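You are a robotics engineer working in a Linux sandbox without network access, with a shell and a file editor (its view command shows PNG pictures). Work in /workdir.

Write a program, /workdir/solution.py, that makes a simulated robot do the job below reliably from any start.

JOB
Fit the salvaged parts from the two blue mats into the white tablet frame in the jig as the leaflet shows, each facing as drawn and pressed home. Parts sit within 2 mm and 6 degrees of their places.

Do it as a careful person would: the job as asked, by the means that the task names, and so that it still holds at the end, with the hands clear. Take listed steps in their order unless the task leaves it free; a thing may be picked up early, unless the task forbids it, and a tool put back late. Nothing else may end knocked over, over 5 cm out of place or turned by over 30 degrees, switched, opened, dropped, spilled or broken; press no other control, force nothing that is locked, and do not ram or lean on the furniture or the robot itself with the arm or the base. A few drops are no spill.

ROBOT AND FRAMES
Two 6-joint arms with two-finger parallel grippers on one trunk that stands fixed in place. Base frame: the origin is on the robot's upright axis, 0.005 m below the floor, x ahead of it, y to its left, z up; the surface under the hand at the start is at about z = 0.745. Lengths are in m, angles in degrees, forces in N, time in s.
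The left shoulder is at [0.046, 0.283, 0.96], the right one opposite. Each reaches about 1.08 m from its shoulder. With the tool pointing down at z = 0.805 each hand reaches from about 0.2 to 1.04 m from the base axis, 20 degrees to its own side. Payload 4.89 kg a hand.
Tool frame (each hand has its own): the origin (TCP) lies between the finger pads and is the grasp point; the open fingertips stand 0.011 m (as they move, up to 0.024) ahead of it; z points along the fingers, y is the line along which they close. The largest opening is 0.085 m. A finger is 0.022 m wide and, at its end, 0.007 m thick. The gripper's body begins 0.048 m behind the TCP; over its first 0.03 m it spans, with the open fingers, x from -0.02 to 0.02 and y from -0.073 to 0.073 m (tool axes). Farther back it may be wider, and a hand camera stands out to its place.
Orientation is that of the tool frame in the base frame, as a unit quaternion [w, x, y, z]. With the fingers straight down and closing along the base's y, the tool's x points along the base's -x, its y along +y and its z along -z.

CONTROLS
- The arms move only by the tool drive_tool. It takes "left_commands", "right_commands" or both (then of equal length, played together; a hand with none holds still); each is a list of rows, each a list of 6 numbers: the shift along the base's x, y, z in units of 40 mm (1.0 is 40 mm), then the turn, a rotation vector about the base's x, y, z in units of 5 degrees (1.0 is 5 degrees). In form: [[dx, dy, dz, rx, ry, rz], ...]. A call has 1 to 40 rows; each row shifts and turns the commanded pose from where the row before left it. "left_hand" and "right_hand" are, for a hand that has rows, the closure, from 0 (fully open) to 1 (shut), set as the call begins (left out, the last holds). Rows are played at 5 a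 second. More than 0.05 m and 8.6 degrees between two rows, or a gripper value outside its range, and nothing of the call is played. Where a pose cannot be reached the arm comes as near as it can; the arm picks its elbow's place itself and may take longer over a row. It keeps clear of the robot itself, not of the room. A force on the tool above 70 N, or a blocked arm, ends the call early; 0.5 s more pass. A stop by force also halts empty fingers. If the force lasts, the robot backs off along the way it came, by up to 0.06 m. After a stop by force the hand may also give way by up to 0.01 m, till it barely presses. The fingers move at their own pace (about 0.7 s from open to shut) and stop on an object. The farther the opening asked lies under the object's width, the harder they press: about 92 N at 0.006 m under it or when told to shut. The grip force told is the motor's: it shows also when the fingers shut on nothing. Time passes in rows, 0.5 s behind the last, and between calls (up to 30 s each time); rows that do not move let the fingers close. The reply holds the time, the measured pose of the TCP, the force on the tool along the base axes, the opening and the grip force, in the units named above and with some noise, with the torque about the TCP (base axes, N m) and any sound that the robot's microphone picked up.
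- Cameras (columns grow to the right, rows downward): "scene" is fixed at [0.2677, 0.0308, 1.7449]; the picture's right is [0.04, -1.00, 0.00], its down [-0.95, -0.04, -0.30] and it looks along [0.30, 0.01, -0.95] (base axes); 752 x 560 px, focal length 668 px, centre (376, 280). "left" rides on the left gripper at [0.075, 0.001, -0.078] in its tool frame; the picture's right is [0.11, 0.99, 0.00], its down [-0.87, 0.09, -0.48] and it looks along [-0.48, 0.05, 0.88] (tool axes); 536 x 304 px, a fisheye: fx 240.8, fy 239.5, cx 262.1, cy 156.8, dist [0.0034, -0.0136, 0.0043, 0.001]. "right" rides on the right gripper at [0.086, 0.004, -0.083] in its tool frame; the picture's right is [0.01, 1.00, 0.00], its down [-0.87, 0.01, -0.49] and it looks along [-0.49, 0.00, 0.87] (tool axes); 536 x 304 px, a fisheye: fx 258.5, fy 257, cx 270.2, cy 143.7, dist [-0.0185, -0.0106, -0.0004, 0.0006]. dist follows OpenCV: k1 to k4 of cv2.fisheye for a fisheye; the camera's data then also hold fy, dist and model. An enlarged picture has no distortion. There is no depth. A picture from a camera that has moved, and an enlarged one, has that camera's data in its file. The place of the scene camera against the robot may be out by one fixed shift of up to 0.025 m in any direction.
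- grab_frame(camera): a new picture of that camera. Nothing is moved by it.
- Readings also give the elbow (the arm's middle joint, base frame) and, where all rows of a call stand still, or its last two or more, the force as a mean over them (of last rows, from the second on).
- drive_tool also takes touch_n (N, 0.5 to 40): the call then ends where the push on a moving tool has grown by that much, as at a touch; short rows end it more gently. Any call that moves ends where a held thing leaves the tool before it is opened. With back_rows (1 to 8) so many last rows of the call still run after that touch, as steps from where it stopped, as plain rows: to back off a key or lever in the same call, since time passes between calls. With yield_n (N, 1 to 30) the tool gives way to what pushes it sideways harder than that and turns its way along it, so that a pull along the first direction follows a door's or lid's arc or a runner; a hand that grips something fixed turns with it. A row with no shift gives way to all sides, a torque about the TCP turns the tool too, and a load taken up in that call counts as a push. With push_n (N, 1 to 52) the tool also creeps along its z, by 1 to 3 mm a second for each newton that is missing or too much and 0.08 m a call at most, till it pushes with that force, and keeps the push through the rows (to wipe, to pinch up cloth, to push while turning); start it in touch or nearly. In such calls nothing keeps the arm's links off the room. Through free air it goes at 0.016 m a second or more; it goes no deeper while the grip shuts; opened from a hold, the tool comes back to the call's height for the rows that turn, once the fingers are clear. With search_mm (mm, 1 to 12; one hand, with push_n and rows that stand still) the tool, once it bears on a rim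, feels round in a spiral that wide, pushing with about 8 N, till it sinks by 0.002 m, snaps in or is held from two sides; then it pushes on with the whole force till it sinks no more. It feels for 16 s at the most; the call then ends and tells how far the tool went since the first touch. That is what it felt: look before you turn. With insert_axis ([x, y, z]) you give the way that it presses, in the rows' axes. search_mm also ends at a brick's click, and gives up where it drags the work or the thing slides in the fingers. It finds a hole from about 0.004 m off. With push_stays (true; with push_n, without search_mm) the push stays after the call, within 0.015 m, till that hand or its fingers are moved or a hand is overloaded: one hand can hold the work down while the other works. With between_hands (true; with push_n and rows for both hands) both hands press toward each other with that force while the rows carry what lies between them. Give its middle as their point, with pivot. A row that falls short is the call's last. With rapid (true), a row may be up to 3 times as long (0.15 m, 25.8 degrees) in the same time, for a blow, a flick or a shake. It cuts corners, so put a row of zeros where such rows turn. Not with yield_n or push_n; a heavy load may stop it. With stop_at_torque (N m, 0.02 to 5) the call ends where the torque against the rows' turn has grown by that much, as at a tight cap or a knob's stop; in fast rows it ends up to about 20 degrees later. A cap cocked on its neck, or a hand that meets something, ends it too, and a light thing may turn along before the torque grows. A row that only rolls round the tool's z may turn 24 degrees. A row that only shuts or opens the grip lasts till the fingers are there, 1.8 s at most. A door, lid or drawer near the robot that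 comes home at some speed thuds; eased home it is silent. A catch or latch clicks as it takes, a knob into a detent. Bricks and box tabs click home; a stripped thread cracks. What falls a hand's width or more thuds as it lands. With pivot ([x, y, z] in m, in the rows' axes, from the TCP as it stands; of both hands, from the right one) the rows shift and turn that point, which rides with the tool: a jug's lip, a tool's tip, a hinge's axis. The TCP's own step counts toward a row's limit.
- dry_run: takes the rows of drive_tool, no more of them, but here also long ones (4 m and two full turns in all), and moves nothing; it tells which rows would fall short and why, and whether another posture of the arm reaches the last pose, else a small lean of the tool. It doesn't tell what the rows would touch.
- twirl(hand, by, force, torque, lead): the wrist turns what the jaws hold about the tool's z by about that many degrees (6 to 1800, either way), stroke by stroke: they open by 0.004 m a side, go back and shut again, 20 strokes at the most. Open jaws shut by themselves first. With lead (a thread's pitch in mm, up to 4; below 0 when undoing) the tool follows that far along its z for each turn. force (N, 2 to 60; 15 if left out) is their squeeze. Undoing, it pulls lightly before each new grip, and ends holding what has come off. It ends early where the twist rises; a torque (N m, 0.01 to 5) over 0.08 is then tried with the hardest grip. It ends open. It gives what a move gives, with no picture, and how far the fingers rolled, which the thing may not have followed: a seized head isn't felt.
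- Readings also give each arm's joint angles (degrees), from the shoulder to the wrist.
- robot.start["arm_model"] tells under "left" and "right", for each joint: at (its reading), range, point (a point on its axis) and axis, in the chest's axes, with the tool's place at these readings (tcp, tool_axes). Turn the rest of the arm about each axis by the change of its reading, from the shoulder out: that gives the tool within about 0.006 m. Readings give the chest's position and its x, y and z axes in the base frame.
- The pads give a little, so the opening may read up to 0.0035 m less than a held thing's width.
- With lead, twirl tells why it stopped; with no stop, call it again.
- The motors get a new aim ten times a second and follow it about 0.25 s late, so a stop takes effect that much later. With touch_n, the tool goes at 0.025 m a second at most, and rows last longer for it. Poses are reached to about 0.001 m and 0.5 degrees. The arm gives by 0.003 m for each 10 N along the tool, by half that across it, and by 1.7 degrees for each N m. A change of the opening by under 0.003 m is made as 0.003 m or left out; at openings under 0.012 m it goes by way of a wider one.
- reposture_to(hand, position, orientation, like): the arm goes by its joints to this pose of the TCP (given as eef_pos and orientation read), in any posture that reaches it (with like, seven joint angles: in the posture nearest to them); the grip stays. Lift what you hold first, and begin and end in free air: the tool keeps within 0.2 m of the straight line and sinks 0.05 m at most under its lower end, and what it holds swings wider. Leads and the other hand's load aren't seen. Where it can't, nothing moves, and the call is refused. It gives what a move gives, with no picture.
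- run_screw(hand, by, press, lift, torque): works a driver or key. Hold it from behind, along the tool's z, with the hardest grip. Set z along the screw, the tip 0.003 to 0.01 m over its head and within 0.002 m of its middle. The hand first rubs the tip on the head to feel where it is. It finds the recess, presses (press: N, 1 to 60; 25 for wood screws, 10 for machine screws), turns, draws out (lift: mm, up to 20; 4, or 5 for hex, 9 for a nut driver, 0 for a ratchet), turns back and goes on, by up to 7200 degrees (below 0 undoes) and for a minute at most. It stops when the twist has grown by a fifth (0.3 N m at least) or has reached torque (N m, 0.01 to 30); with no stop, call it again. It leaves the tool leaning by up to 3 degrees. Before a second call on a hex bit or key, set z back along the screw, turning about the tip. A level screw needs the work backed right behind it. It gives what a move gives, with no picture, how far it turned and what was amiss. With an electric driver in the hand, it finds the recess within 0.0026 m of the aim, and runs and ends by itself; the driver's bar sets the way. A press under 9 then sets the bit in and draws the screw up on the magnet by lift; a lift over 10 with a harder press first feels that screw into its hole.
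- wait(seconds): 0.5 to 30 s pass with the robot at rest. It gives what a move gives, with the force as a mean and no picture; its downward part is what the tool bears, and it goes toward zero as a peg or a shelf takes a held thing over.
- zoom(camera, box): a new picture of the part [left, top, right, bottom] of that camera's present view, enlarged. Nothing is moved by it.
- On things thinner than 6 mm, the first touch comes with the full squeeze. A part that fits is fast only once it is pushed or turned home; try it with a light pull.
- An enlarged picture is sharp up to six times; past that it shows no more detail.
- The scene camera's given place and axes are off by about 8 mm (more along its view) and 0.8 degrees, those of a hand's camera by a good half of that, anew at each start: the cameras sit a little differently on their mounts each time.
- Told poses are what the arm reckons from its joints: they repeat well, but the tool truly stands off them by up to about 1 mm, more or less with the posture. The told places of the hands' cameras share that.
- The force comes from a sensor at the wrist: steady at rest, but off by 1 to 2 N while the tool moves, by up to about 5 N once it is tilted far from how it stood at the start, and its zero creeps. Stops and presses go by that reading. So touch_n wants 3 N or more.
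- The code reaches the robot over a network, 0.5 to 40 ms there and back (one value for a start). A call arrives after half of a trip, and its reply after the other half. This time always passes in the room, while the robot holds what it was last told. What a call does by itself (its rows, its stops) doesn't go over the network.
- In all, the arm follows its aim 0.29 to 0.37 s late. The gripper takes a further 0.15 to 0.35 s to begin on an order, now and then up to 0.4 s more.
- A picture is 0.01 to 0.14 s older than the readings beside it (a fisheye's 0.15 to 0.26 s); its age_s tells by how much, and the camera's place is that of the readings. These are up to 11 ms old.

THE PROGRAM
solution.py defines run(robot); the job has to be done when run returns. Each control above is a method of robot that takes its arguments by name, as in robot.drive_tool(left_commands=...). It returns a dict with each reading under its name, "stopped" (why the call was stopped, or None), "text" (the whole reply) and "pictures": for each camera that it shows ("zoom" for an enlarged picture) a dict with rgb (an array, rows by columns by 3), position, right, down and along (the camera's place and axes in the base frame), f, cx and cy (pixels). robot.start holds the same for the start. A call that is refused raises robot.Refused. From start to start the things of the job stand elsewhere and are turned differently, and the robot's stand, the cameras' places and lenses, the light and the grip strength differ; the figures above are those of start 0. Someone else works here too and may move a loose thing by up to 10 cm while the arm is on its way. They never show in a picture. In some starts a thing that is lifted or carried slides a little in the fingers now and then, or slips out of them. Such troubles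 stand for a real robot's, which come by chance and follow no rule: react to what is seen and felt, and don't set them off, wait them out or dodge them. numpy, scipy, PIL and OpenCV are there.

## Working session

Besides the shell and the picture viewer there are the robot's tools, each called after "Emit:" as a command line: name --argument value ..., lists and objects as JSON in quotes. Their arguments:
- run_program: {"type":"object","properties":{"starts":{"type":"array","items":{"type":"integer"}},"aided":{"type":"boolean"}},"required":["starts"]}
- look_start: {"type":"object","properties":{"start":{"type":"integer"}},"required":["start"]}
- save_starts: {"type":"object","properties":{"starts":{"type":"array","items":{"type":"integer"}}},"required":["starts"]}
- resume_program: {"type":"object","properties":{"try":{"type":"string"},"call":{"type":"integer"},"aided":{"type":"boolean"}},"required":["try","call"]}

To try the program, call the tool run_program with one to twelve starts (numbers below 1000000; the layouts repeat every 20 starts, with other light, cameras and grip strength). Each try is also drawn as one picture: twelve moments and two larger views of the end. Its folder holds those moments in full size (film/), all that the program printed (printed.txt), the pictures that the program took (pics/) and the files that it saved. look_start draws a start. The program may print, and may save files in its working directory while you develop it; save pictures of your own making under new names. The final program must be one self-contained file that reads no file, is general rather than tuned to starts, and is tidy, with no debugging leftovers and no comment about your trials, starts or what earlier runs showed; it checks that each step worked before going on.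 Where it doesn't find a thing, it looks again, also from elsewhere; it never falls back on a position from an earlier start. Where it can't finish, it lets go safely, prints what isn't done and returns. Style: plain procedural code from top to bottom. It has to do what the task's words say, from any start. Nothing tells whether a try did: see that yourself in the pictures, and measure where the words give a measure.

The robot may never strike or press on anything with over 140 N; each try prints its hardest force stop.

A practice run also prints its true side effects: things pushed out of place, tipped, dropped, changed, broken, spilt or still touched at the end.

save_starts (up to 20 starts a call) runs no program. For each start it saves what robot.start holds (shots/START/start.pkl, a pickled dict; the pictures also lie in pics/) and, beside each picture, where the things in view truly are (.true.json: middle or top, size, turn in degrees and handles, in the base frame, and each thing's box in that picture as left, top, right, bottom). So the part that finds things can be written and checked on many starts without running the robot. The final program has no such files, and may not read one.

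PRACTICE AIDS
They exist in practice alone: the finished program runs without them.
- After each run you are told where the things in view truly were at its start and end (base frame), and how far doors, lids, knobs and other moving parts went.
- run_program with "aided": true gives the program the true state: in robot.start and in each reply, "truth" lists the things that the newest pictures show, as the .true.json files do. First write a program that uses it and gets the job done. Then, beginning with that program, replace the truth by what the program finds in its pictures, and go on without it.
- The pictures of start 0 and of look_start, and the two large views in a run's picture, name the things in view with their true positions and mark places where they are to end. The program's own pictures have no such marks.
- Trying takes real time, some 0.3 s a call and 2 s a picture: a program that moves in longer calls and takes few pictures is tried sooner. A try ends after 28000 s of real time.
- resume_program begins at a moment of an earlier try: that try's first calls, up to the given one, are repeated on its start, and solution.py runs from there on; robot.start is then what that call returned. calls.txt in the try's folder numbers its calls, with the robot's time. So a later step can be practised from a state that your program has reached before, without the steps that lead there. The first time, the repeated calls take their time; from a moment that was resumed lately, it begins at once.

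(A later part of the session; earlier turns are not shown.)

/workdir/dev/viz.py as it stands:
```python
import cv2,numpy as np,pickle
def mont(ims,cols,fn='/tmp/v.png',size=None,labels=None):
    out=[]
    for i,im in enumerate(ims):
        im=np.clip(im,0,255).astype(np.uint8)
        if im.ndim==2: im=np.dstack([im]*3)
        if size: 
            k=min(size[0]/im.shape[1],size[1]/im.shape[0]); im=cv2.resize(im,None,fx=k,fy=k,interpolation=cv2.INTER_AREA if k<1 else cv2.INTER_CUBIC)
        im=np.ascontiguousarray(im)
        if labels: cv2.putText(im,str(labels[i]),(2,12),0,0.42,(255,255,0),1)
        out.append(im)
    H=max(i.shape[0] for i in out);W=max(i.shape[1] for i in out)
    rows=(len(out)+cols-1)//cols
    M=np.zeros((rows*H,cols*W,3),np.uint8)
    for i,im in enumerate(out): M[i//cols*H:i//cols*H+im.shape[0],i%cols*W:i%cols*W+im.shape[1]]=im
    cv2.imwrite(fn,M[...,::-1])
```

```bash
cd /workdir/dev && df -h /workdir | tail -1 && free -g | head -2
cat > s1_models.py <<'EOF'
"""Fit the salvaged parts from the two blue mats into the tablet frame, in the leaflet's order.

Lengths are in mm and angles in degrees. A pose is a 4 x 4 matrix into the base frame.
"""
import itertools
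from types import SimpleNamespace

import cv2
import numpy as np
from scipy.optimize import least_squares
from scipy.spatial.transform import Rotation

# ---------------------------------------------------------------- what the things look like

WHITE, BEIGE, STEEL, SILVER = (200, 200, 196), (165, 163, 142), (128, 130, 134), (175, 175, 170)
GREY, DARK, BLACK = (125, 122, 120), (62, 62, 64), (45, 45, 47)
GOLD, BRASS, YELLOW, ORANGE = (195, 155, 70), (130, 105, 52), (205, 155, 45), (175, 98, 58)
RED, GREEN, TEAL, NAVY, LENS = (115, 40, 38), (55, 110, 62), (35, 108, 112), (45, 72, 100), (25, 30, 65)


def mirrored(x, y, dx, dy, *rest):
    """The same patch at x +- dx and y +- dy."""
    return [(x + a, y + b, *rest) for a in {-dx, dx} for b in {-dy, dy}]


# A drawing lists patches (x, y, width, length, corner radius, height, colour) in painting order,
# the outline first, facing as in the leaflet's view from above. The true size is measured.
DRAWINGS = {
    "frame": [
        (0, 0, 246, 168, 10, 0, WHITE), (-0.6, 19.08, 160.9, 113.9, 1, 0, STEEL),
        *[(x, y, 48.1, 8.15, 0, 0, (185, 183, 162)) for x in (-41, 41) for y in (-12, 20, 52)],
        (-13, -57, 120, 28, 7, 0, BEIGE), (82, -57, 40, 20, 6, 0, BEIGE),
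        (-102, -16, 20, 40, 6, 0, BEIGE), (104, -8, 20, 40, 6, 0, BEIGE),
        (-103, -61, 16, 9.6, 4, 0, BEIGE), (-93, 30, 12, 24, 4.5, 0, BEIGE),
        (-99, 66, 11, 11, 4, 0, BEIGE), (96, 68, 26, 10, 4, 0, BEIGE), (104, 38, 13, 13, 4.5, 0, BEIGE),
        (88.86, -35.9, 7.65, 7.65, 1, 0, DARK), (-114.56, 17.93, 2.6, 11.95, 0, 0, DARK),
        (-112.04, -43.9, 5.65, 3.68, 0, 0, DARK)],
    "main board": [
        (0, 0, 120, 28, 1, 1.6, GREEN), (33.25, 2.6, 11.8, 5.7, 0, 2.4, SILVER),
        (27, -5.5, 12.2, 5.7, 0, 2.4, SILVER), (39.1, -6.6, 5, 4.3, 0, 2.4, SILVER),
        *mirrored(-38, 0, 11.9, 7.9, 5.4, 5.4, 0, 3.8, WHITE),
        *mirrored(0, 0, 7.9, 7.9, 5.4, 5.4, 0, 3.8, WHITE),
        *mirrored(51, 0, 3.7, 5.7, 3.8, 3.8, 0, 3.8, WHITE),
        (-38, 0, 26.8, 18.8, 0, 2.8, GOLD), (-38, 0, 25.4, 17.4, 0, 2.8, DARK),
        (0, 0, 18.8, 18.8, 0, 2.8, GOLD), (0, 0, 17.4, 17.4, 0, 2.8, DARK), (51, 0, 8, 12, 0, 2.8, WHITE)],
    "charging board": [
        (0, 0, 40, 20, 1, 1.9, TEAL), (12.35, 7.3, 3.6, 3.6, 1.8, 1.9, GOLD),
        (12.35, 7.3, 1.7, 1.7, 0.85, 1.9, BLACK), (-0.8, -3.1, 10.2, 4.9, 0, 2.7, DARK),
        (8.5, -6.6, 8.6, 6.8, 1, 3, SILVER), (-12, 0, 8, 12, 0, 2.9, WHITE)],
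    "long shield can": [(0, 0, 26, 18, 1, 2.6, SILVER)],
    "square shield can": [(0, 0, 18, 18, 1, 2.6, SILVER)],
    "flex link": [
        (0, 0, 40, 9, 0, 2.4, ORANGE), *mirrored(0, 0, 16, 0, 8, 12, 0, 2.9, ORANGE),
        *mirrored(0, 0, 16, 0, 6.3, 10.3, 0, 3, SILVER)],
    "headphone jack": [
        (0, 0, 16, 9.5, 0.5, 5.4, WHITE), (-6.4, 0, 2.8, 8.4, 0, 5.4, BLACK),
        *[(x, 0, 1.5, 8, 0, 5.4, GOLD) for x in (-2, 2, 5.5)]],
    "side key": [(0, 0, 4.2, 21, 1.2, 5.4, GREY)],
    "camera module": [(0, 0, 10.6, 10.6, 0.3, 4.9, SILVER), (0, 0, 8.8, 8.8, 4.4, 6, BLACK),
                      (0, 0, 4.4, 4.4, 2.2, 6.2, LENS)],
    "aerial block": [
        (0, 0, 12, 24, 1, 3.6, BRASS), (-3.5, 0.5, 2.1, 20, 0, 3.6, GOLD), (0, 0, 2.1, 21, 0, 3.6, GOLD),
        (3.5, -0.5, 2.1, 20, 0, 3.6, GOLD), (-1.75, 9.5, 5.6, 2, 0, 3.6, GOLD), (1.75, -9.5, 5.6, 2, 0, 3.6, GOLD)],
    "buzzer motor": [(0, 0, 13, 13, 1.5, 4, RED), (0, 0, 10, 10, 5, 4.9, SILVER)],
    "narrow board": [
        (0, 0, 26, 10, 1, 1.3, NAVY), (-2.7, -1.2, 9.6, 4.4, 0, 2.4, SILVER),
        (-3.65, 3, 1.4, 2.3, 0, 1.9, GOLD), (8, 0, 6, 6, 0, 2.8, WHITE)],
    "speaker": [
        (0, 0, 20, 40, 2, 5, BLACK), *mirrored(0, 0, 4, 16, 3.1, 3.1, 0, 5, GOLD),
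        (0, 0, 13.1, 24, 4, 5, GREY), (0, 0, 10.6, 21.1, 3, 5, DARK)],
    "battery": [
        (0, 0, 56, 100, 2, 4, WHITE), (0, 5, 46, 70, 1, 4, DARK), (0, -45, 56, 10, 0, 4, YELLOW),
        *mirrored(0, -45.5, 12, 0, 6, 5, 0, 4, (225, 195, 110))],
}

EOF
cat > s2_vision.py <<'EOF'
# ---------------------------------------------------------------- geometry

inverse = np.linalg.inv
length = np.linalg.norm


def pose_of(position=(0, 0, 0), yaw=0, pitch=0, roll=0):
    pose = np.eye(4)
    pose[:3, :3] = Rotation.from_euler("ZYX", [yaw, pitch, roll], degrees=True).as_matrix()
    pose[:3, 3] = position
    return pose


def nudged(pose, change):
    """The pose shifted and turned in its own axes by (x, y, z, yaw, pitch, roll)."""
    return pose @ pose_of(change[:3], *change[3:6])


def angles_of(pose):
    return Rotation.from_matrix(pose[:3, :3]).as_euler("ZYX", degrees=True)


def carry(pose, points):
    return np.asarray(points, float) @ pose[:3, :3].T + pose[:3, 3]


def wrapped(angle, period=360):
    return (angle + period / 2) % period - period / 2


def tip_reach(opening):
    """How far the fingertips stand ahead of the TCP: they swing on links."""
    return np.sqrt(57.15 ** 2 - (opening / 2 - 6) ** 2) - 33.15


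def outside_by(patch, points):
    """Signed distance of the points from a patch's border."""
    x, y, width, depth, radius = patch[:5]
    gap = np.abs(points[..., :2] - (x, y)) - (width / 2 - radius, depth / 2 - radius)
    return length(np.maximum(gap, 0), axis=-1) + np.minimum(gap.max(axis=-1), 0) - radius


def patch_at(shapes, points):
    """Index of the patch that shows at each point, -1 for none."""
    index = np.full(len(points), -1)
    for i, shape in enumerate(shapes):
        index[outside_by(shape, points) < 0] = i
    return index


def border_of(shape, spacing):
    """Points on a patch's border, and the outward normals there."""
    x, y, width, depth, radius, height = shape
    if np.isclose(2 * radius, width):
        turn = np.linspace(0, 2 * np.pi, int(np.pi * width / spacing) + 4, endpoint=False)
        normals = np.c_[np.cos(turn), np.sin(turn), 0 * turn]
        return (x, y, height) + radius * normals, normals
    points, normals = [], []
    for nx, ny in ((1, 0), (-1, 0), (0, 1), (0, -1)):
        half = max((depth if nx else width) / 2 - max(radius, 0.5), 0)
        count = int(2 * half / spacing) + 1
        for along in ((np.arange(count) + 0.5) / count * 2 - 1) * half:
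            points.append((x + nx * width / 2 + ny * along, y + ny * depth / 2 + nx * along, height))
            normals.append((nx, ny, 0))
    return np.array(points), np.array(normals, float)


def build_model(name, scale):
    """A drawing as edge points (with normal, colour step and drop) and as coloured spots."""
    shapes = np.array([patch[:6] for patch in DRAWINGS[name]], float) * scale
    colours = np.array([patch[6] for patch in DRAWINGS[name]], float)
    size = 2 * (np.abs(shapes[:, :2]) + shapes[:, 2:4] / 2).max(axis=0)
    spacing = np.clip(size.max() / 70, 0.4, 1.5)
    edges = []
    for i, shape in enumerate(shapes):
        points, normals = border_of(shape, spacing)
        inner, outer = patch_at(shapes, points - 0.1 * normals), patch_at(shapes, points + 0.3 * normals)
        drop = shape[5] - np.where(outer < 0, 0, shapes[outer, 5])
        step = np.where(outer[:, None] < 0, 0, colours[i] - colours[outer])
        keep = (inner == i) & (outer < i) & (drop >= 0) & np.where(outer < 0, drop > 0, step.any(axis=1))
        step /= np.maximum(length(step, axis=1, keepdims=True), 1)
        edges.append(np.c_[points, normals, step, drop][keep])
    edges = np.vstack(edges)
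    spots = np.array(list(itertools.product(np.linspace(-0.46, 0.46, 24), repeat=2))) * size
    owner = patch_at(shapes, spots)
    spots, owner = np.c_[spots, shapes[owner, 5]][owner >= 0], owner[owner >= 0]
    corners = np.array([(-1, -1, 0), (1, -1, 0), (1, 1, 0), (-1, 1, 0)]) * np.r_[size / 2, 0]
    return SimpleNamespace(name=name, size=size, height=shapes[:, 5].max(), corners=corners, spacing=spacing,
                           points=edges[:, :3], normals=edges[:, 3:6], steps=edges[:, 6:9], drops=edges[:, 9],
                           spots=spots, colours=colours[owner])


def covers(model, pose, points, margin):
    """Which of the points lie within the margin of a thing's outline, seen from above."""
    return outside_by((0, 0, *model.size, 0), carry(inverse(pose), points)) < margin


# ---------------------------------------------------------------- seeing

def to_pixels(lens, camera, points):
    local = carry(inverse(camera), points)
    flat = local[..., :2] / np.maximum(local[..., 2:], 1e-3)
    if lens.get("model") == "fisheye":
        radius = np.maximum(length(flat, axis=-1, keepdims=True), 1e-9)
        angle = np.arctan(radius)
        flat = flat / radius * angle * np.polyval([*lens["dist"][::-1], 1], angle ** 2)
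    return flat * (lens["f"], lens.get("fy", lens["f"])) + (lens["cx"] - 0.5, lens["cy"] - 0.5)


def colours_at(view, points):
    """The picture's colours at a two-dimensional array of points."""
    pixels = to_pixels(view.lens, view.camera, points).astype(np.float32)
    return cv2.remap(view.image, pixels, None, cv2.INTER_LINEAR, borderMode=cv2.BORDER_REPLICATE)


def pixel_size(view, point):
    return length(point - view.camera[:3, 3]) / view.lens["f"]


def in_sight(view, points):
    """Which points are in the picture and not behind one of the view's blocking boxes."""
    pixels = to_pixels(view.lens, view.camera, points)
    seen = ((pixels > 3) & (pixels < np.array(view.image.shape[1::-1]) - 4)).all(axis=-1)
    for pose, low, high in view.blockers:
        eye = carry(inverse(pose), view.camera[:3, 3])
        ray = carry(inverse(pose), points) - eye + 1e-9
        a, b = (np.array(low) - eye) / ray, (np.array(high) - eye) / ray
        enter, leave = np.minimum(a, b).max(axis=-1), np.maximum(a, b).min(axis=-1)
        seen &= (enter > leave) | (enter > 1) | (leave < 0)
    return seen


def gripper_boxes(tool, opening):
    """The fingers and the body as boxes in the hand's upright axes."""
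    tip, inner = -tip_reach(opening), opening / 2
    boxes = [(tool, (-22, -inner - 45, tip + 40), (22, -inner + 2, 120)),
             (tool, (-22, inner - 2, tip + 40), (22, inner + 45, 120)), (tool, (-38, -45, 45), (38, 45, 150))]
    for side in (-1, 1):
        boxes.append((tool, (-11.5, side * (inner + 0.3), tip), (11.5, side * (inner + 9), tip + 42)))
        boxes.append((tool, (-9, side * (inner + 7), tip + 1), (9, side * (inner + 20), tip + 42)))
    return boxes


def without(view, things):
    """The view with what lies behind these (model, pose) pairs counted as hidden."""
    boxes = [(pose, (*(-model.size / 2 - 1.5), -2), (*(model.size / 2 + 1.5), model.height + 0.5))
             for model, pose in things]
    return SimpleNamespace(**{**vars(view), "blockers": view.blockers + boxes})


def clean_edges(view, model, pose):
    """Indices of the edge points in sight that have no side face showing next to them."""
    to_eye = carry(inverse(pose), view.camera[:3, 3]) - model.points
    face = model.drops * (to_eye * model.normals).sum(axis=1) / to_eye[:, 2]
    return np.flatnonzero(in_sight(view, carry(pose, model.points)) & ((face < 0.25) | (face > 1.2)))


def measure_edges(view, model, pose, span):
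    """Seek each edge within the span: the indices found, where they are, and how many were sought."""
    index = clean_edges(view, model, pose)
    if not len(index):
        return index, np.zeros((0, 3)), 0
    points, normals, steps = model.points[index], model.normals[index], model.steps[index]
    pixel = pixel_size(view, pose[:3, 3])
    count = max(int(2 * span / pixel), 4)
    offsets = np.arange(-count, count + 1) * pixel / 2
    lines = points[:, None] + offsets[:, None] * normals[:, None]
    sideways = np.cross(normals, (0, 0, model.spacing))[:, None]
    profile = np.mean([colours_at(view, carry(pose, lines + k * sideways)) for k in np.linspace(-0.5, 0.5, 5)], axis=0)
    slope = cv2.Sobel(cv2.GaussianBlur(profile, (7, 1), 1.2), -1, 1, 0, ksize=1)
    slope /= profile.mean(axis=(1, 2), keepdims=True) + 30
    strength = np.where(steps.any(axis=1)[:, None], -(slope * steps[:, None]).sum(axis=2), length(slope, axis=2))
    before, middle, after = strength[:, :-2], strength[:, 1:-1], strength[:, 2:]
    peaks = np.where((middle > before) & (middle >= after) & (middle > 0.025), middle, 0)
    best = (peaks * np.exp(-(offsets[1:-1] / offsets[-1]) ** 2)).argmax(axis=1)
    at = np.arange(len(index)), best
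    bend = np.minimum(before[at] - 2 * middle[at] + after[at], -1e-9)
    offset = offsets[best + 1] + pixel / 4 * (before[at] - after[at]) / bend
    found = peaks[at] > 0
    return index[found], carry(pose, points + offset[:, None] * normals)[found], len(index)


def edge_errors(model, pose, eye, index, seen, scale=1.0):
    """How far the lines of sight through the seen points pass from the model's edges."""
    back = inverse(pose)
    eye = carry(back, eye)
    rays, points = carry(back, seen) - eye, model.points[index] * scale
    hits = eye + rays * ((points[:, 2] - eye[2]) / rays[:, 2])[:, None]
    return ((hits - points) * model.normals[index]).sum(axis=1)


def softened(errors, width):
    """Errors for a least-squares fit in which those beyond the width hardly count."""
    return np.sign(errors) * np.sqrt(np.log1p((errors / width) ** 2))


def fit_pose(views, model, guess, freedom, spans=(1.5, 0.8, 0.5)):
    """Fit the model's edges to the views. Freedom tells how far each of the six values may be out.

    Returns the pose and the share of the edges that were seen where it has them.
    """
    freedom, change, share = np.array(freedom, float), np.zeros(6), 0.0
    for span in spans:
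        found = [(view.camera[:3, 3], *measure_edges(view, model, nudged(guess, change * freedom), span))
                 for view in views]
        if sum(len(index) for _, index, _, _ in found) < 12:
            return guess, 0.0

        def errors(change):
            pose = nudged(guess, change * freedom)
            return np.concatenate([edge_errors(model, pose, eye, index, seen) for eye, index, seen, _ in found])

        change = least_squares(lambda c: np.r_[0.4 * softened(errors(c), span / 4), c], change,
                               x_scale="jac", ftol=1e-4).x
        near = max(0.25, 0.7 * max(pixel_size(view, guess[:3, 3]) for view in views))
        share = np.sum(np.abs(errors(change)) < near) / sum(sought for *_, sought in found)
    return nudged(guess, change * freedom), share


def colour_error(view, model, pose):
    """How unlike the drawing's colours those at this pose are; brightness counts little."""
    spots = carry(pose, model.spots)
    seen = in_sight(view, spots)
    if seen.mean() < 0.3:
        return np.inf
    ratio = np.log((colours_at(view, spots[None, seen])[0] + 25) / (model.colours[seen] + 25))
    light = ratio.mean(axis=1)
    tint = length(ratio - light[:, None], axis=1).mean()
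    return tint + 0.3 * np.abs(light - np.median(light)).mean() + 0.5 * max(abs(np.median(light)) - 0.35, 0)


def ground_grid(centre, radius, cell):
    """A level square of points round the centre; rows run along y, columns along x."""
    steps = np.arange(-int(radius / cell), int(radius / cell) + 1) * cell
    x, y = np.meshgrid(steps, steps)
    return np.dstack([x, y, 0 * x]) + centre


def edge_features(view, grid, cell):
    """For each cell the direction of the brightness step, and the line of any colour step."""
    shrink = cell / pixel_size(view, grid.mean(axis=(0, 1)))
    smooth = SimpleNamespace(**{**vars(view), "image": cv2.GaussianBlur(view.image, (0, 0), 0.4 * shrink)})
    image = np.log(colours_at(smooth, grid) + 30)
    gx, gy = cv2.Sobel(image, -1, 1, 0) / 8, cv2.Sobel(image, -1, 0, 1) / 8
    power = (gx ** 2 + gy ** 2).mean(axis=2)
    power = (power + cv2.GaussianBlur(power, (0, 0), 1.5)) / 2 + 0.025 ** 2
    features = np.dstack([gx.mean(axis=2) / np.sqrt(power), gy.mean(axis=2) / np.sqrt(power),
                          (gx ** 2 - gy ** 2).mean(axis=2) / power, (2 * gx * gy).mean(axis=2) / power])
    return (features * in_sight(view, grid)[..., None]).astype(np.float32)


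def candidates(view, model, guess, radius, turn=180, count=4):
    """The level poses within the radius and turn of the guess whose edges match best."""
    centre, eye = guess[:3, 3], view.camera[:3, 3]
    reach = length(model.size) / 2
    cell = max(np.clip(reach / 45, 0.35, 2.5), 0.8 * pixel_size(view, centre), radius / 300)
    half = int((reach + model.height) / cell) + 2
    grid = ground_grid(centre, radius + (half + 1) * cell, cell)
    features = edge_features(view, grid, cell)
    yaws = angles_of(guess)[0] + np.linspace(-turn, turn, 2 * int(np.radians(turn) * reach / cell / 2.5) + 3)
    sign = np.where(np.abs(model.steps.sum(axis=1)) > 1.5, -np.sign(model.steps.sum(axis=1)), 0)
    best, best_yaw = -np.inf, 0
    for yaw in yaws:
        pose = pose_of(centre, yaw)
        rays = carry(pose, model.points) - eye
        cells = (eye + rays * ((centre[2] - eye[2]) / rays[:, 2:]) - centre) / cell + half
        column, row = np.clip(np.rint(cells[:, :2]).astype(int), 0, 2 * half).T
        nx, ny, _ = pose[:3, :3] @ model.normals.T
        template = np.zeros((2 * half + 1, 2 * half + 1, 4), np.float32)
        np.add.at(template, (row, column),
                  np.c_[sign * nx, sign * ny, (sign == 0) * (nx ** 2 - ny ** 2), (sign == 0) * 2 * nx * ny])
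        score = cv2.matchTemplate(features, template, cv2.TM_CCORR) / len(sign)
        best_yaw, best = np.where(score > best, yaw, best_yaw), np.maximum(score, best)
    places, poses = grid[half:-half, half:-half], []
    for _ in range(count):
        at = np.unravel_index(best.argmax(), best.shape)
        if best[at] > 0.15:
            poses.append(pose_of(places[at], best_yaw[at]))
        best[length(places - places[at], axis=2) < max(0.3 * model.size.min(), 2)] = 0
    return poses


EOF
cat > t1.py <<'EOF'
exec(open('s1_models.py').read()+open('s2_vision.py').read())
import pickle,time
from viz import mont
np.set_printoptions(precision=2,suppress=True,linewidth=200)
PP=pickle.load(open('PP.pkl','rb'));PW=pickle.load(open('PW.pkl','rb'))
NM=['battery','battery','speaker','speaker','main board','charging board','long shield can','square shield can','flex link','headphone jack','aerial block','camera module','buzzer motor','narrow board','side key']
def mk(z):
    tool=np.eye(4);tool[:3,:3]=z['tool']@np.diag([-1,1,-1]);tool[:3,3]=z['tcp']*1000
    return SimpleNamespace(lens=z,camera=z['C'],image=cv2.GaussianBlur(z['rgb'].astype(np.float32),(0,0),0.6)*(1.15 if z['hand']=='right' else 1.3),blockers=gripper_boxes(tool,z['width']*1000))
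for i,n in enumerate(NM):
    m=build_model(n,0.9797);V=[mk(z) for z in PP[i][1]];W=PW[i]
    g=pose_of([W[0,3],W[1,3],756.7],np.degrees(np.arctan2(W[1,0],W[0,0])))
    t=time.time();o=''
    for v in V:
        c=candidates(v,m,g,15,count=2);r=[fit_pose([v],m,p,(3,3,.3,5,.3,.3)) for p in c]
        o+=' |'+' '.join('%.2f/%.2f'%(s,colour_error(v,m,p)) for p,s in r)+' %.1f %d'%(length((r[0][0]-g)[:2,3]),wrapped(angles_of(r[0][0])[0]-angles_of(g)[0]))
    p,s=fit_pose(V,m,g,(3,3,3,5,2,2))
    print(n[:8],len(m.points),o,(p-g)[:3,3],angles_of(p)[1:],round(s,2),round(time.time()-t,1))
EOF
python3 t1.py
```

```text
/dev/vda        252G  1.9G   80G   3% /
               total        used        free      shared  buff/cache   available
Mem:               3           0           3           0           0           3
battery 439  |1.00/0.11 0.53/0.23 0.2 0 |1.00/0.11 0.62/0.24 0.5 0 |1.00/0.10 0.56/0.24 0.3 0 |1.00/0.11 0.57/0.23 0.0 0 [-0.12  0.1   0.21] [0.03 0.15] 1.0 1.3
battery 439  |1.00/0.10 0.58/0.21 1.2 0 |1.00/0.10 0.49/0.23 1.5 0 |1.00/0.10 0.57/0.23 1.3 0 |1.00/0.12 0.33/0.21 0.1 0 [-1.26 -0.02 -0.04] [0.07 0.2 ] 0.89 1.3
speaker 396  |1.00/0.06 0.61/0.15 0.2 -179 |1.00/0.07 0.64/0.16 0.6 179 |1.00/0.05 0.58/0.14 0.1 -179 |1.00/0.06 0.65/0.14 0.0 179 [ 0.01  0.05 -0.02] [-0.02  0.02] 0.76 1.9
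speaker 396  |1.00/0.06 0.64/0.14 0.2 -179 |1.00/0.07 0.57/0.16 0.1 -179 |1.00/0.05 0.58/0.14 0.1 179 |1.00/0.05 0.62/0.14 0.0 -179 [ 0.05 -0.03 -0.08] [-0.02 -0.03] 1.0 1.9
main boa 512  |1.00/0.24 0.55/0.31 0.1 0 |0.97/0.20 0.45/0.33 0.2 0 |0.98/0.22 0.51/0.32 0.5 0 |0.99/0.25 0.51/0.30 0.0 0 [-0.1   0.09  0.04] [-0.13  0.5 ] 0.93 1.3
charging 374  |0.98/0.31 0.47/0.50 0.2 0 |0.96/0.33 0.42/0.48 0.1 0 |0.91/0.40 0.44/0.54 0.4 0 |0.94/0.41 0.41/0.51 0.0 0 [ 0.04 -0.05  0.68] [-0.21 -0.81] 0.93 1.9
long shi 198  |1.00/0.15 0.63/0.21 0.3 179 |1.00/0.14 0.64/0.19 0.3 179 |1.00/0.05 0.62/0.14 0.1 179 |1.00/0.05 0.59/0.14 0.0 -179 [0.01 0.06 0.3 ] [-0.32 -0.96] 0.88 2.0
square s 160  |1.00/0.15 0.69/0.21 0.2 -179 |1.00/0.15 0.52/0.26 0.3 179 |1.00/0.05 0.49/0.16 0.2 179 |1.00/0.05 0.45/0.22 0.0 -179 [ 0.08 -0.04  0.03] [0.16 0.52] 0.94 1.5
flex lin 294  |1.00/0.12 0.48/0.40 0.2 -179 |1.00/0.10 0.54/0.36 0.3 -179 |0.98/0.20 0.44/0.48 0.3 -179 |0.99/0.20 0.46/0.49 0.0 -179 [ 0.14 -0.13  0.11] [-0.06  0.56] 0.94 1.9
headphon 284  |1.00/0.11 0.52/0.17 0.4 0 |0.96/0.12 0.55/0.23 0.1 0 |1.00/0.13 0.55/0.24 0.1 0 |1.00/0.13 0.51/0.22 0.0 0 [0.03 0.16 0.31] [0.69 0.28] 0.91 1.2
aerial b 462  |0.86/0.12 0.61/0.27 0.2 179 |0.76/0.11 0.54/0.28 0.1 -179 |1.00/0.13 0.71/0.23 0.3 179 |1.00/0.12 0.66/0.26 0.0 179 [-0.11  0.07  0.14] [0.46 0.06] 0.87 1.9
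camera m 204  |0.99/0.10 0.29/0.40 0.3 -179 |0.93/0.14 0.29/0.39 0.0 0 |0.95/0.09 0.27/0.39 0.2 -179 |1.00/0.07 0.43/0.30 0.1 -179 [-0.03  0.    0.3 ] [0.15 0.98] 0.92 0.9
buzzer m 180  |0.73/0.17 0.53/0.54 0.5 -179 |0.62/0.16 0.37/0.57 0.1 -90 |0.80/0.16 0.53/0.53 0.1 -91 |1.00/0.13 0.42/0.54 0.0 179 [-0.23  0.15 -0.42] [-3.88  0.93] 0.83 1.1
narrow b 282  |0.92/0.18 0.69/0.23 0.6 0 |0.95/0.20 0.49/0.35 0.2 0 |0.94/0.21 0.70/0.27 0.2 0 |0.93/0.21 0.50/0.29 0.1 0 [-0.11 -0.08  0.5 ] [0.61 0.38] 0.9 1.6
side key 102  |1.00/0.04 0.92/0.07 0.7 -179 |1.00/0.05 0.92/0.10 0.3 179 |1.00/0.03 0.88/0.05 0.3 179 |1.00/0.03 0.93/0.05 0.1 -179 [-0.08 -0.41 -0.26] [-0.19  0.12] 0.6 1.3
```

```bash
cd /workdir; ls; ls dev runs; cat dev/s1_models.py
```

```text
dev
pics
runs
shots
solution.py
start0
dev:
L5.pkl
PP.pkl
PW.pkl
base.py
e1.py
e2.py
e3.py
e4.py
fit2.py
fitframe.py
frame0.pkl
geo.py
parts1.py
parts2.py
q.py
s1_models.py
s2_vision.py
seats.py
t1.py
tr.py
viz.py

runs:
002_start1
003_start12
004_start0
005_start0
006_start0
007_start0
"""Fit the salvaged parts from the two blue mats into the tablet frame, in the leaflet's order.

Lengths are in mm and angles in degrees. A pose is a 4 x 4 matrix into the base frame.
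"""
import itertools
from types import SimpleNamespace

import cv2
import numpy as np
from scipy.optimize import least_squares
from scipy.spatial.transform import Rotation

# ---------------------------------------------------------------- what the things look like

WHITE, BEIGE, STEEL, SILVER = (200, 200, 196), (165, 163, 142), (128, 130, 134), (175, 175, 170)
GREY, DARK, BLACK = (125, 122, 120), (62, 62, 64), (45, 45, 47)
GOLD, BRASS, YELLOW, ORANGE = (195, 155, 70), (130, 105, 52), (205, 155, 45), (175, 98, 58)
RED, GREEN, TEAL, NAVY, LENS = (115, 40, 38), (55, 110, 62), (35, 108, 112), (45, 72, 100), (25, 30, 65)


def mirrored(x, y, dx, dy, *rest):
    """The same patch at x +- dx and y +- dy."""
    return [(x + a, y + b, *rest) for a in {-dx, dx} for b in {-dy, dy}]


# A drawing lists patches (x, y, width, length, corner radius, height, colour) in painting order,
# the outline first, facing as in the leaflet's view from above. The true size is measured.
DRAWINGS = {
    "frame": [
        (0, 0, 246, 168, 10, 0, WHITE), (-0.6, 19.08, 160.9, 113.9, 1, 0, STEEL),
        *[(x, y, 48.1, 8.15, 0, 0, (185, 183, 162)) for x in (-41, 41) for y in (-12, 20, 52)],
        (-13, -57, 120, 28, 7, 0, BEIGE), (82, -57, 40, 20, 6, 0, BEIGE),
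        (-102, -16, 20, 40, 6, 0, BEIGE), (104, -8, 20, 40, 6, 0, BEIGE),
        (-103, -61, 16, 9.6, 4, 0, BEIGE), (-93, 30, 12, 24, 4.5, 0, BEIGE),
        (-99, 66, 11, 11, 4, 0, BEIGE), (96, 68, 26, 10, 4, 0, BEIGE), (104, 38, 13, 13, 4.5, 0, BEIGE),
        (88.86, -35.9, 7.65, 7.65, 1, 0, DARK), (-114.56, 17.93, 2.6, 11.95, 0, 0, DARK),
        (-112.04, -43.9, 5.65, 3.68, 0, 0, DARK)],
    "main board": [
        (0, 0, 120, 28, 1, 1.6, GREEN), (33.25, 2.6, 11.8, 5.7, 0, 2.4, SILVER),
        (27, -5.5, 12.2, 5.7, 0, 2.4, SILVER), (39.1, -6.6, 5, 4.3, 0, 2.4, SILVER),
        *mirrored(-38, 0, 11.9, 7.9, 5.4, 5.4, 0, 3.8, WHITE),
        *mirrored(0, 0, 7.9, 7.9, 5.4, 5.4, 0, 3.8, WHITE),
        *mirrored(51, 0, 3.7, 5.7, 3.8, 3.8, 0, 3.8, WHITE),
        (-38, 0, 26.8, 18.8, 0, 2.8, GOLD), (-38, 0, 25.4, 17.4, 0, 2.8, DARK),
        (0, 0, 18.8, 18.8, 0, 2.8, GOLD), (0, 0, 17.4, 17.4, 0, 2.8, DARK), (51, 0, 8, 12, 0, 2.8, WHITE)],
    "charging board": [
        (0, 0, 40, 20, 1, 1.9, TEAL), (12.35, 7.3, 3.6, 3.6, 1.8, 1.9, GOLD),
        (12.35, 7.3, 1.7, 1.7, 0.85, 1.9, BLACK), (-0.8, -3.1, 10.2, 4.9, 0, 2.7, DARK),
        (8.5, -6.6, 8.6, 6.8, 1, 3, SILVER), (-12, 0, 8, 12, 0, 2.9, WHITE)],
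    "long shield can": [(0, 0, 26, 18, 1, 2.6, SILVER)],
    "square shield can": [(0, 0, 18, 18, 1, 2.6, SILVER)],
    "flex link": [
        (0, 0, 40, 9, 0, 2.4, ORANGE), *mirrored(0, 0, 16, 0, 8, 12, 0, 2.9, ORANGE),
        *mirrored(0, 0, 16, 0, 6.3, 10.3, 0, 3, SILVER)],
    "headphone jack": [
        (0, 0, 16, 9.5, 0.5, 5.4, WHITE), (-6.4, 0, 2.8, 8.4, 0, 5.4, BLACK),
        *[(x, 0, 1.5, 8, 0, 5.4, GOLD) for x in (-2, 2, 5.5)]],
    "side key": [(0, 0, 4.2, 21, 1.2, 5.4, GREY)],
    "camera module": [(0, 0, 10.6, 10.6, 0.3, 4.9, SILVER), (0, 0, 8.8, 8.8, 4.4, 6, BLACK),
                      (0, 0, 4.4, 4.4, 2.2, 6.2, LENS)],
    "aerial block": [
        (0, 0, 12, 24, 1, 3.6, BRASS), (-3.5, 0.5, 2.1, 20, 0, 3.6, GOLD), (0, 0, 2.1, 21, 0, 3.6, GOLD),
        (3.5, -0.5, 2.1, 20, 0, 3.6, GOLD), (-1.75, 9.5, 5.6, 2, 0, 3.6, GOLD), (1.75, -9.5, 5.6, 2, 0, 3.6, GOLD)],
    "buzzer motor": [(0, 0, 13, 13, 1.5, 4, RED), (0, 0, 10, 10, 5, 4.9, SILVER)],
    "narrow board": [
        (0, 0, 26, 10, 1, 1.3, NAVY), (-2.7, -1.2, 9.6, 4.4, 0, 2.4, SILVER),
        (-3.65, 3, 1.4, 2.3, 0, 1.9, GOLD), (8, 0, 6, 6, 0, 2.8, WHITE)],
    "speaker": [
        (0, 0, 20, 40, 2, 5, BLACK), *mirrored(0, 0, 4, 16, 3.1, 3.1, 0, 5, GOLD),
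        (0, 0, 13.1, 24, 4, 5, GREY), (0, 0, 10.6, 21.1, 3, 5, DARK)],
    "battery": [
        (0, 0, 56, 100, 2, 4, WHITE), (0, 5, 46, 70, 1, 4, DARK), (0, -45, 56, 10, 0, 4, YELLOW),
        *mirrored(0, -45.5, 12, 0, 6, 5, 0, 4, (225, 195, 110))],
}
```

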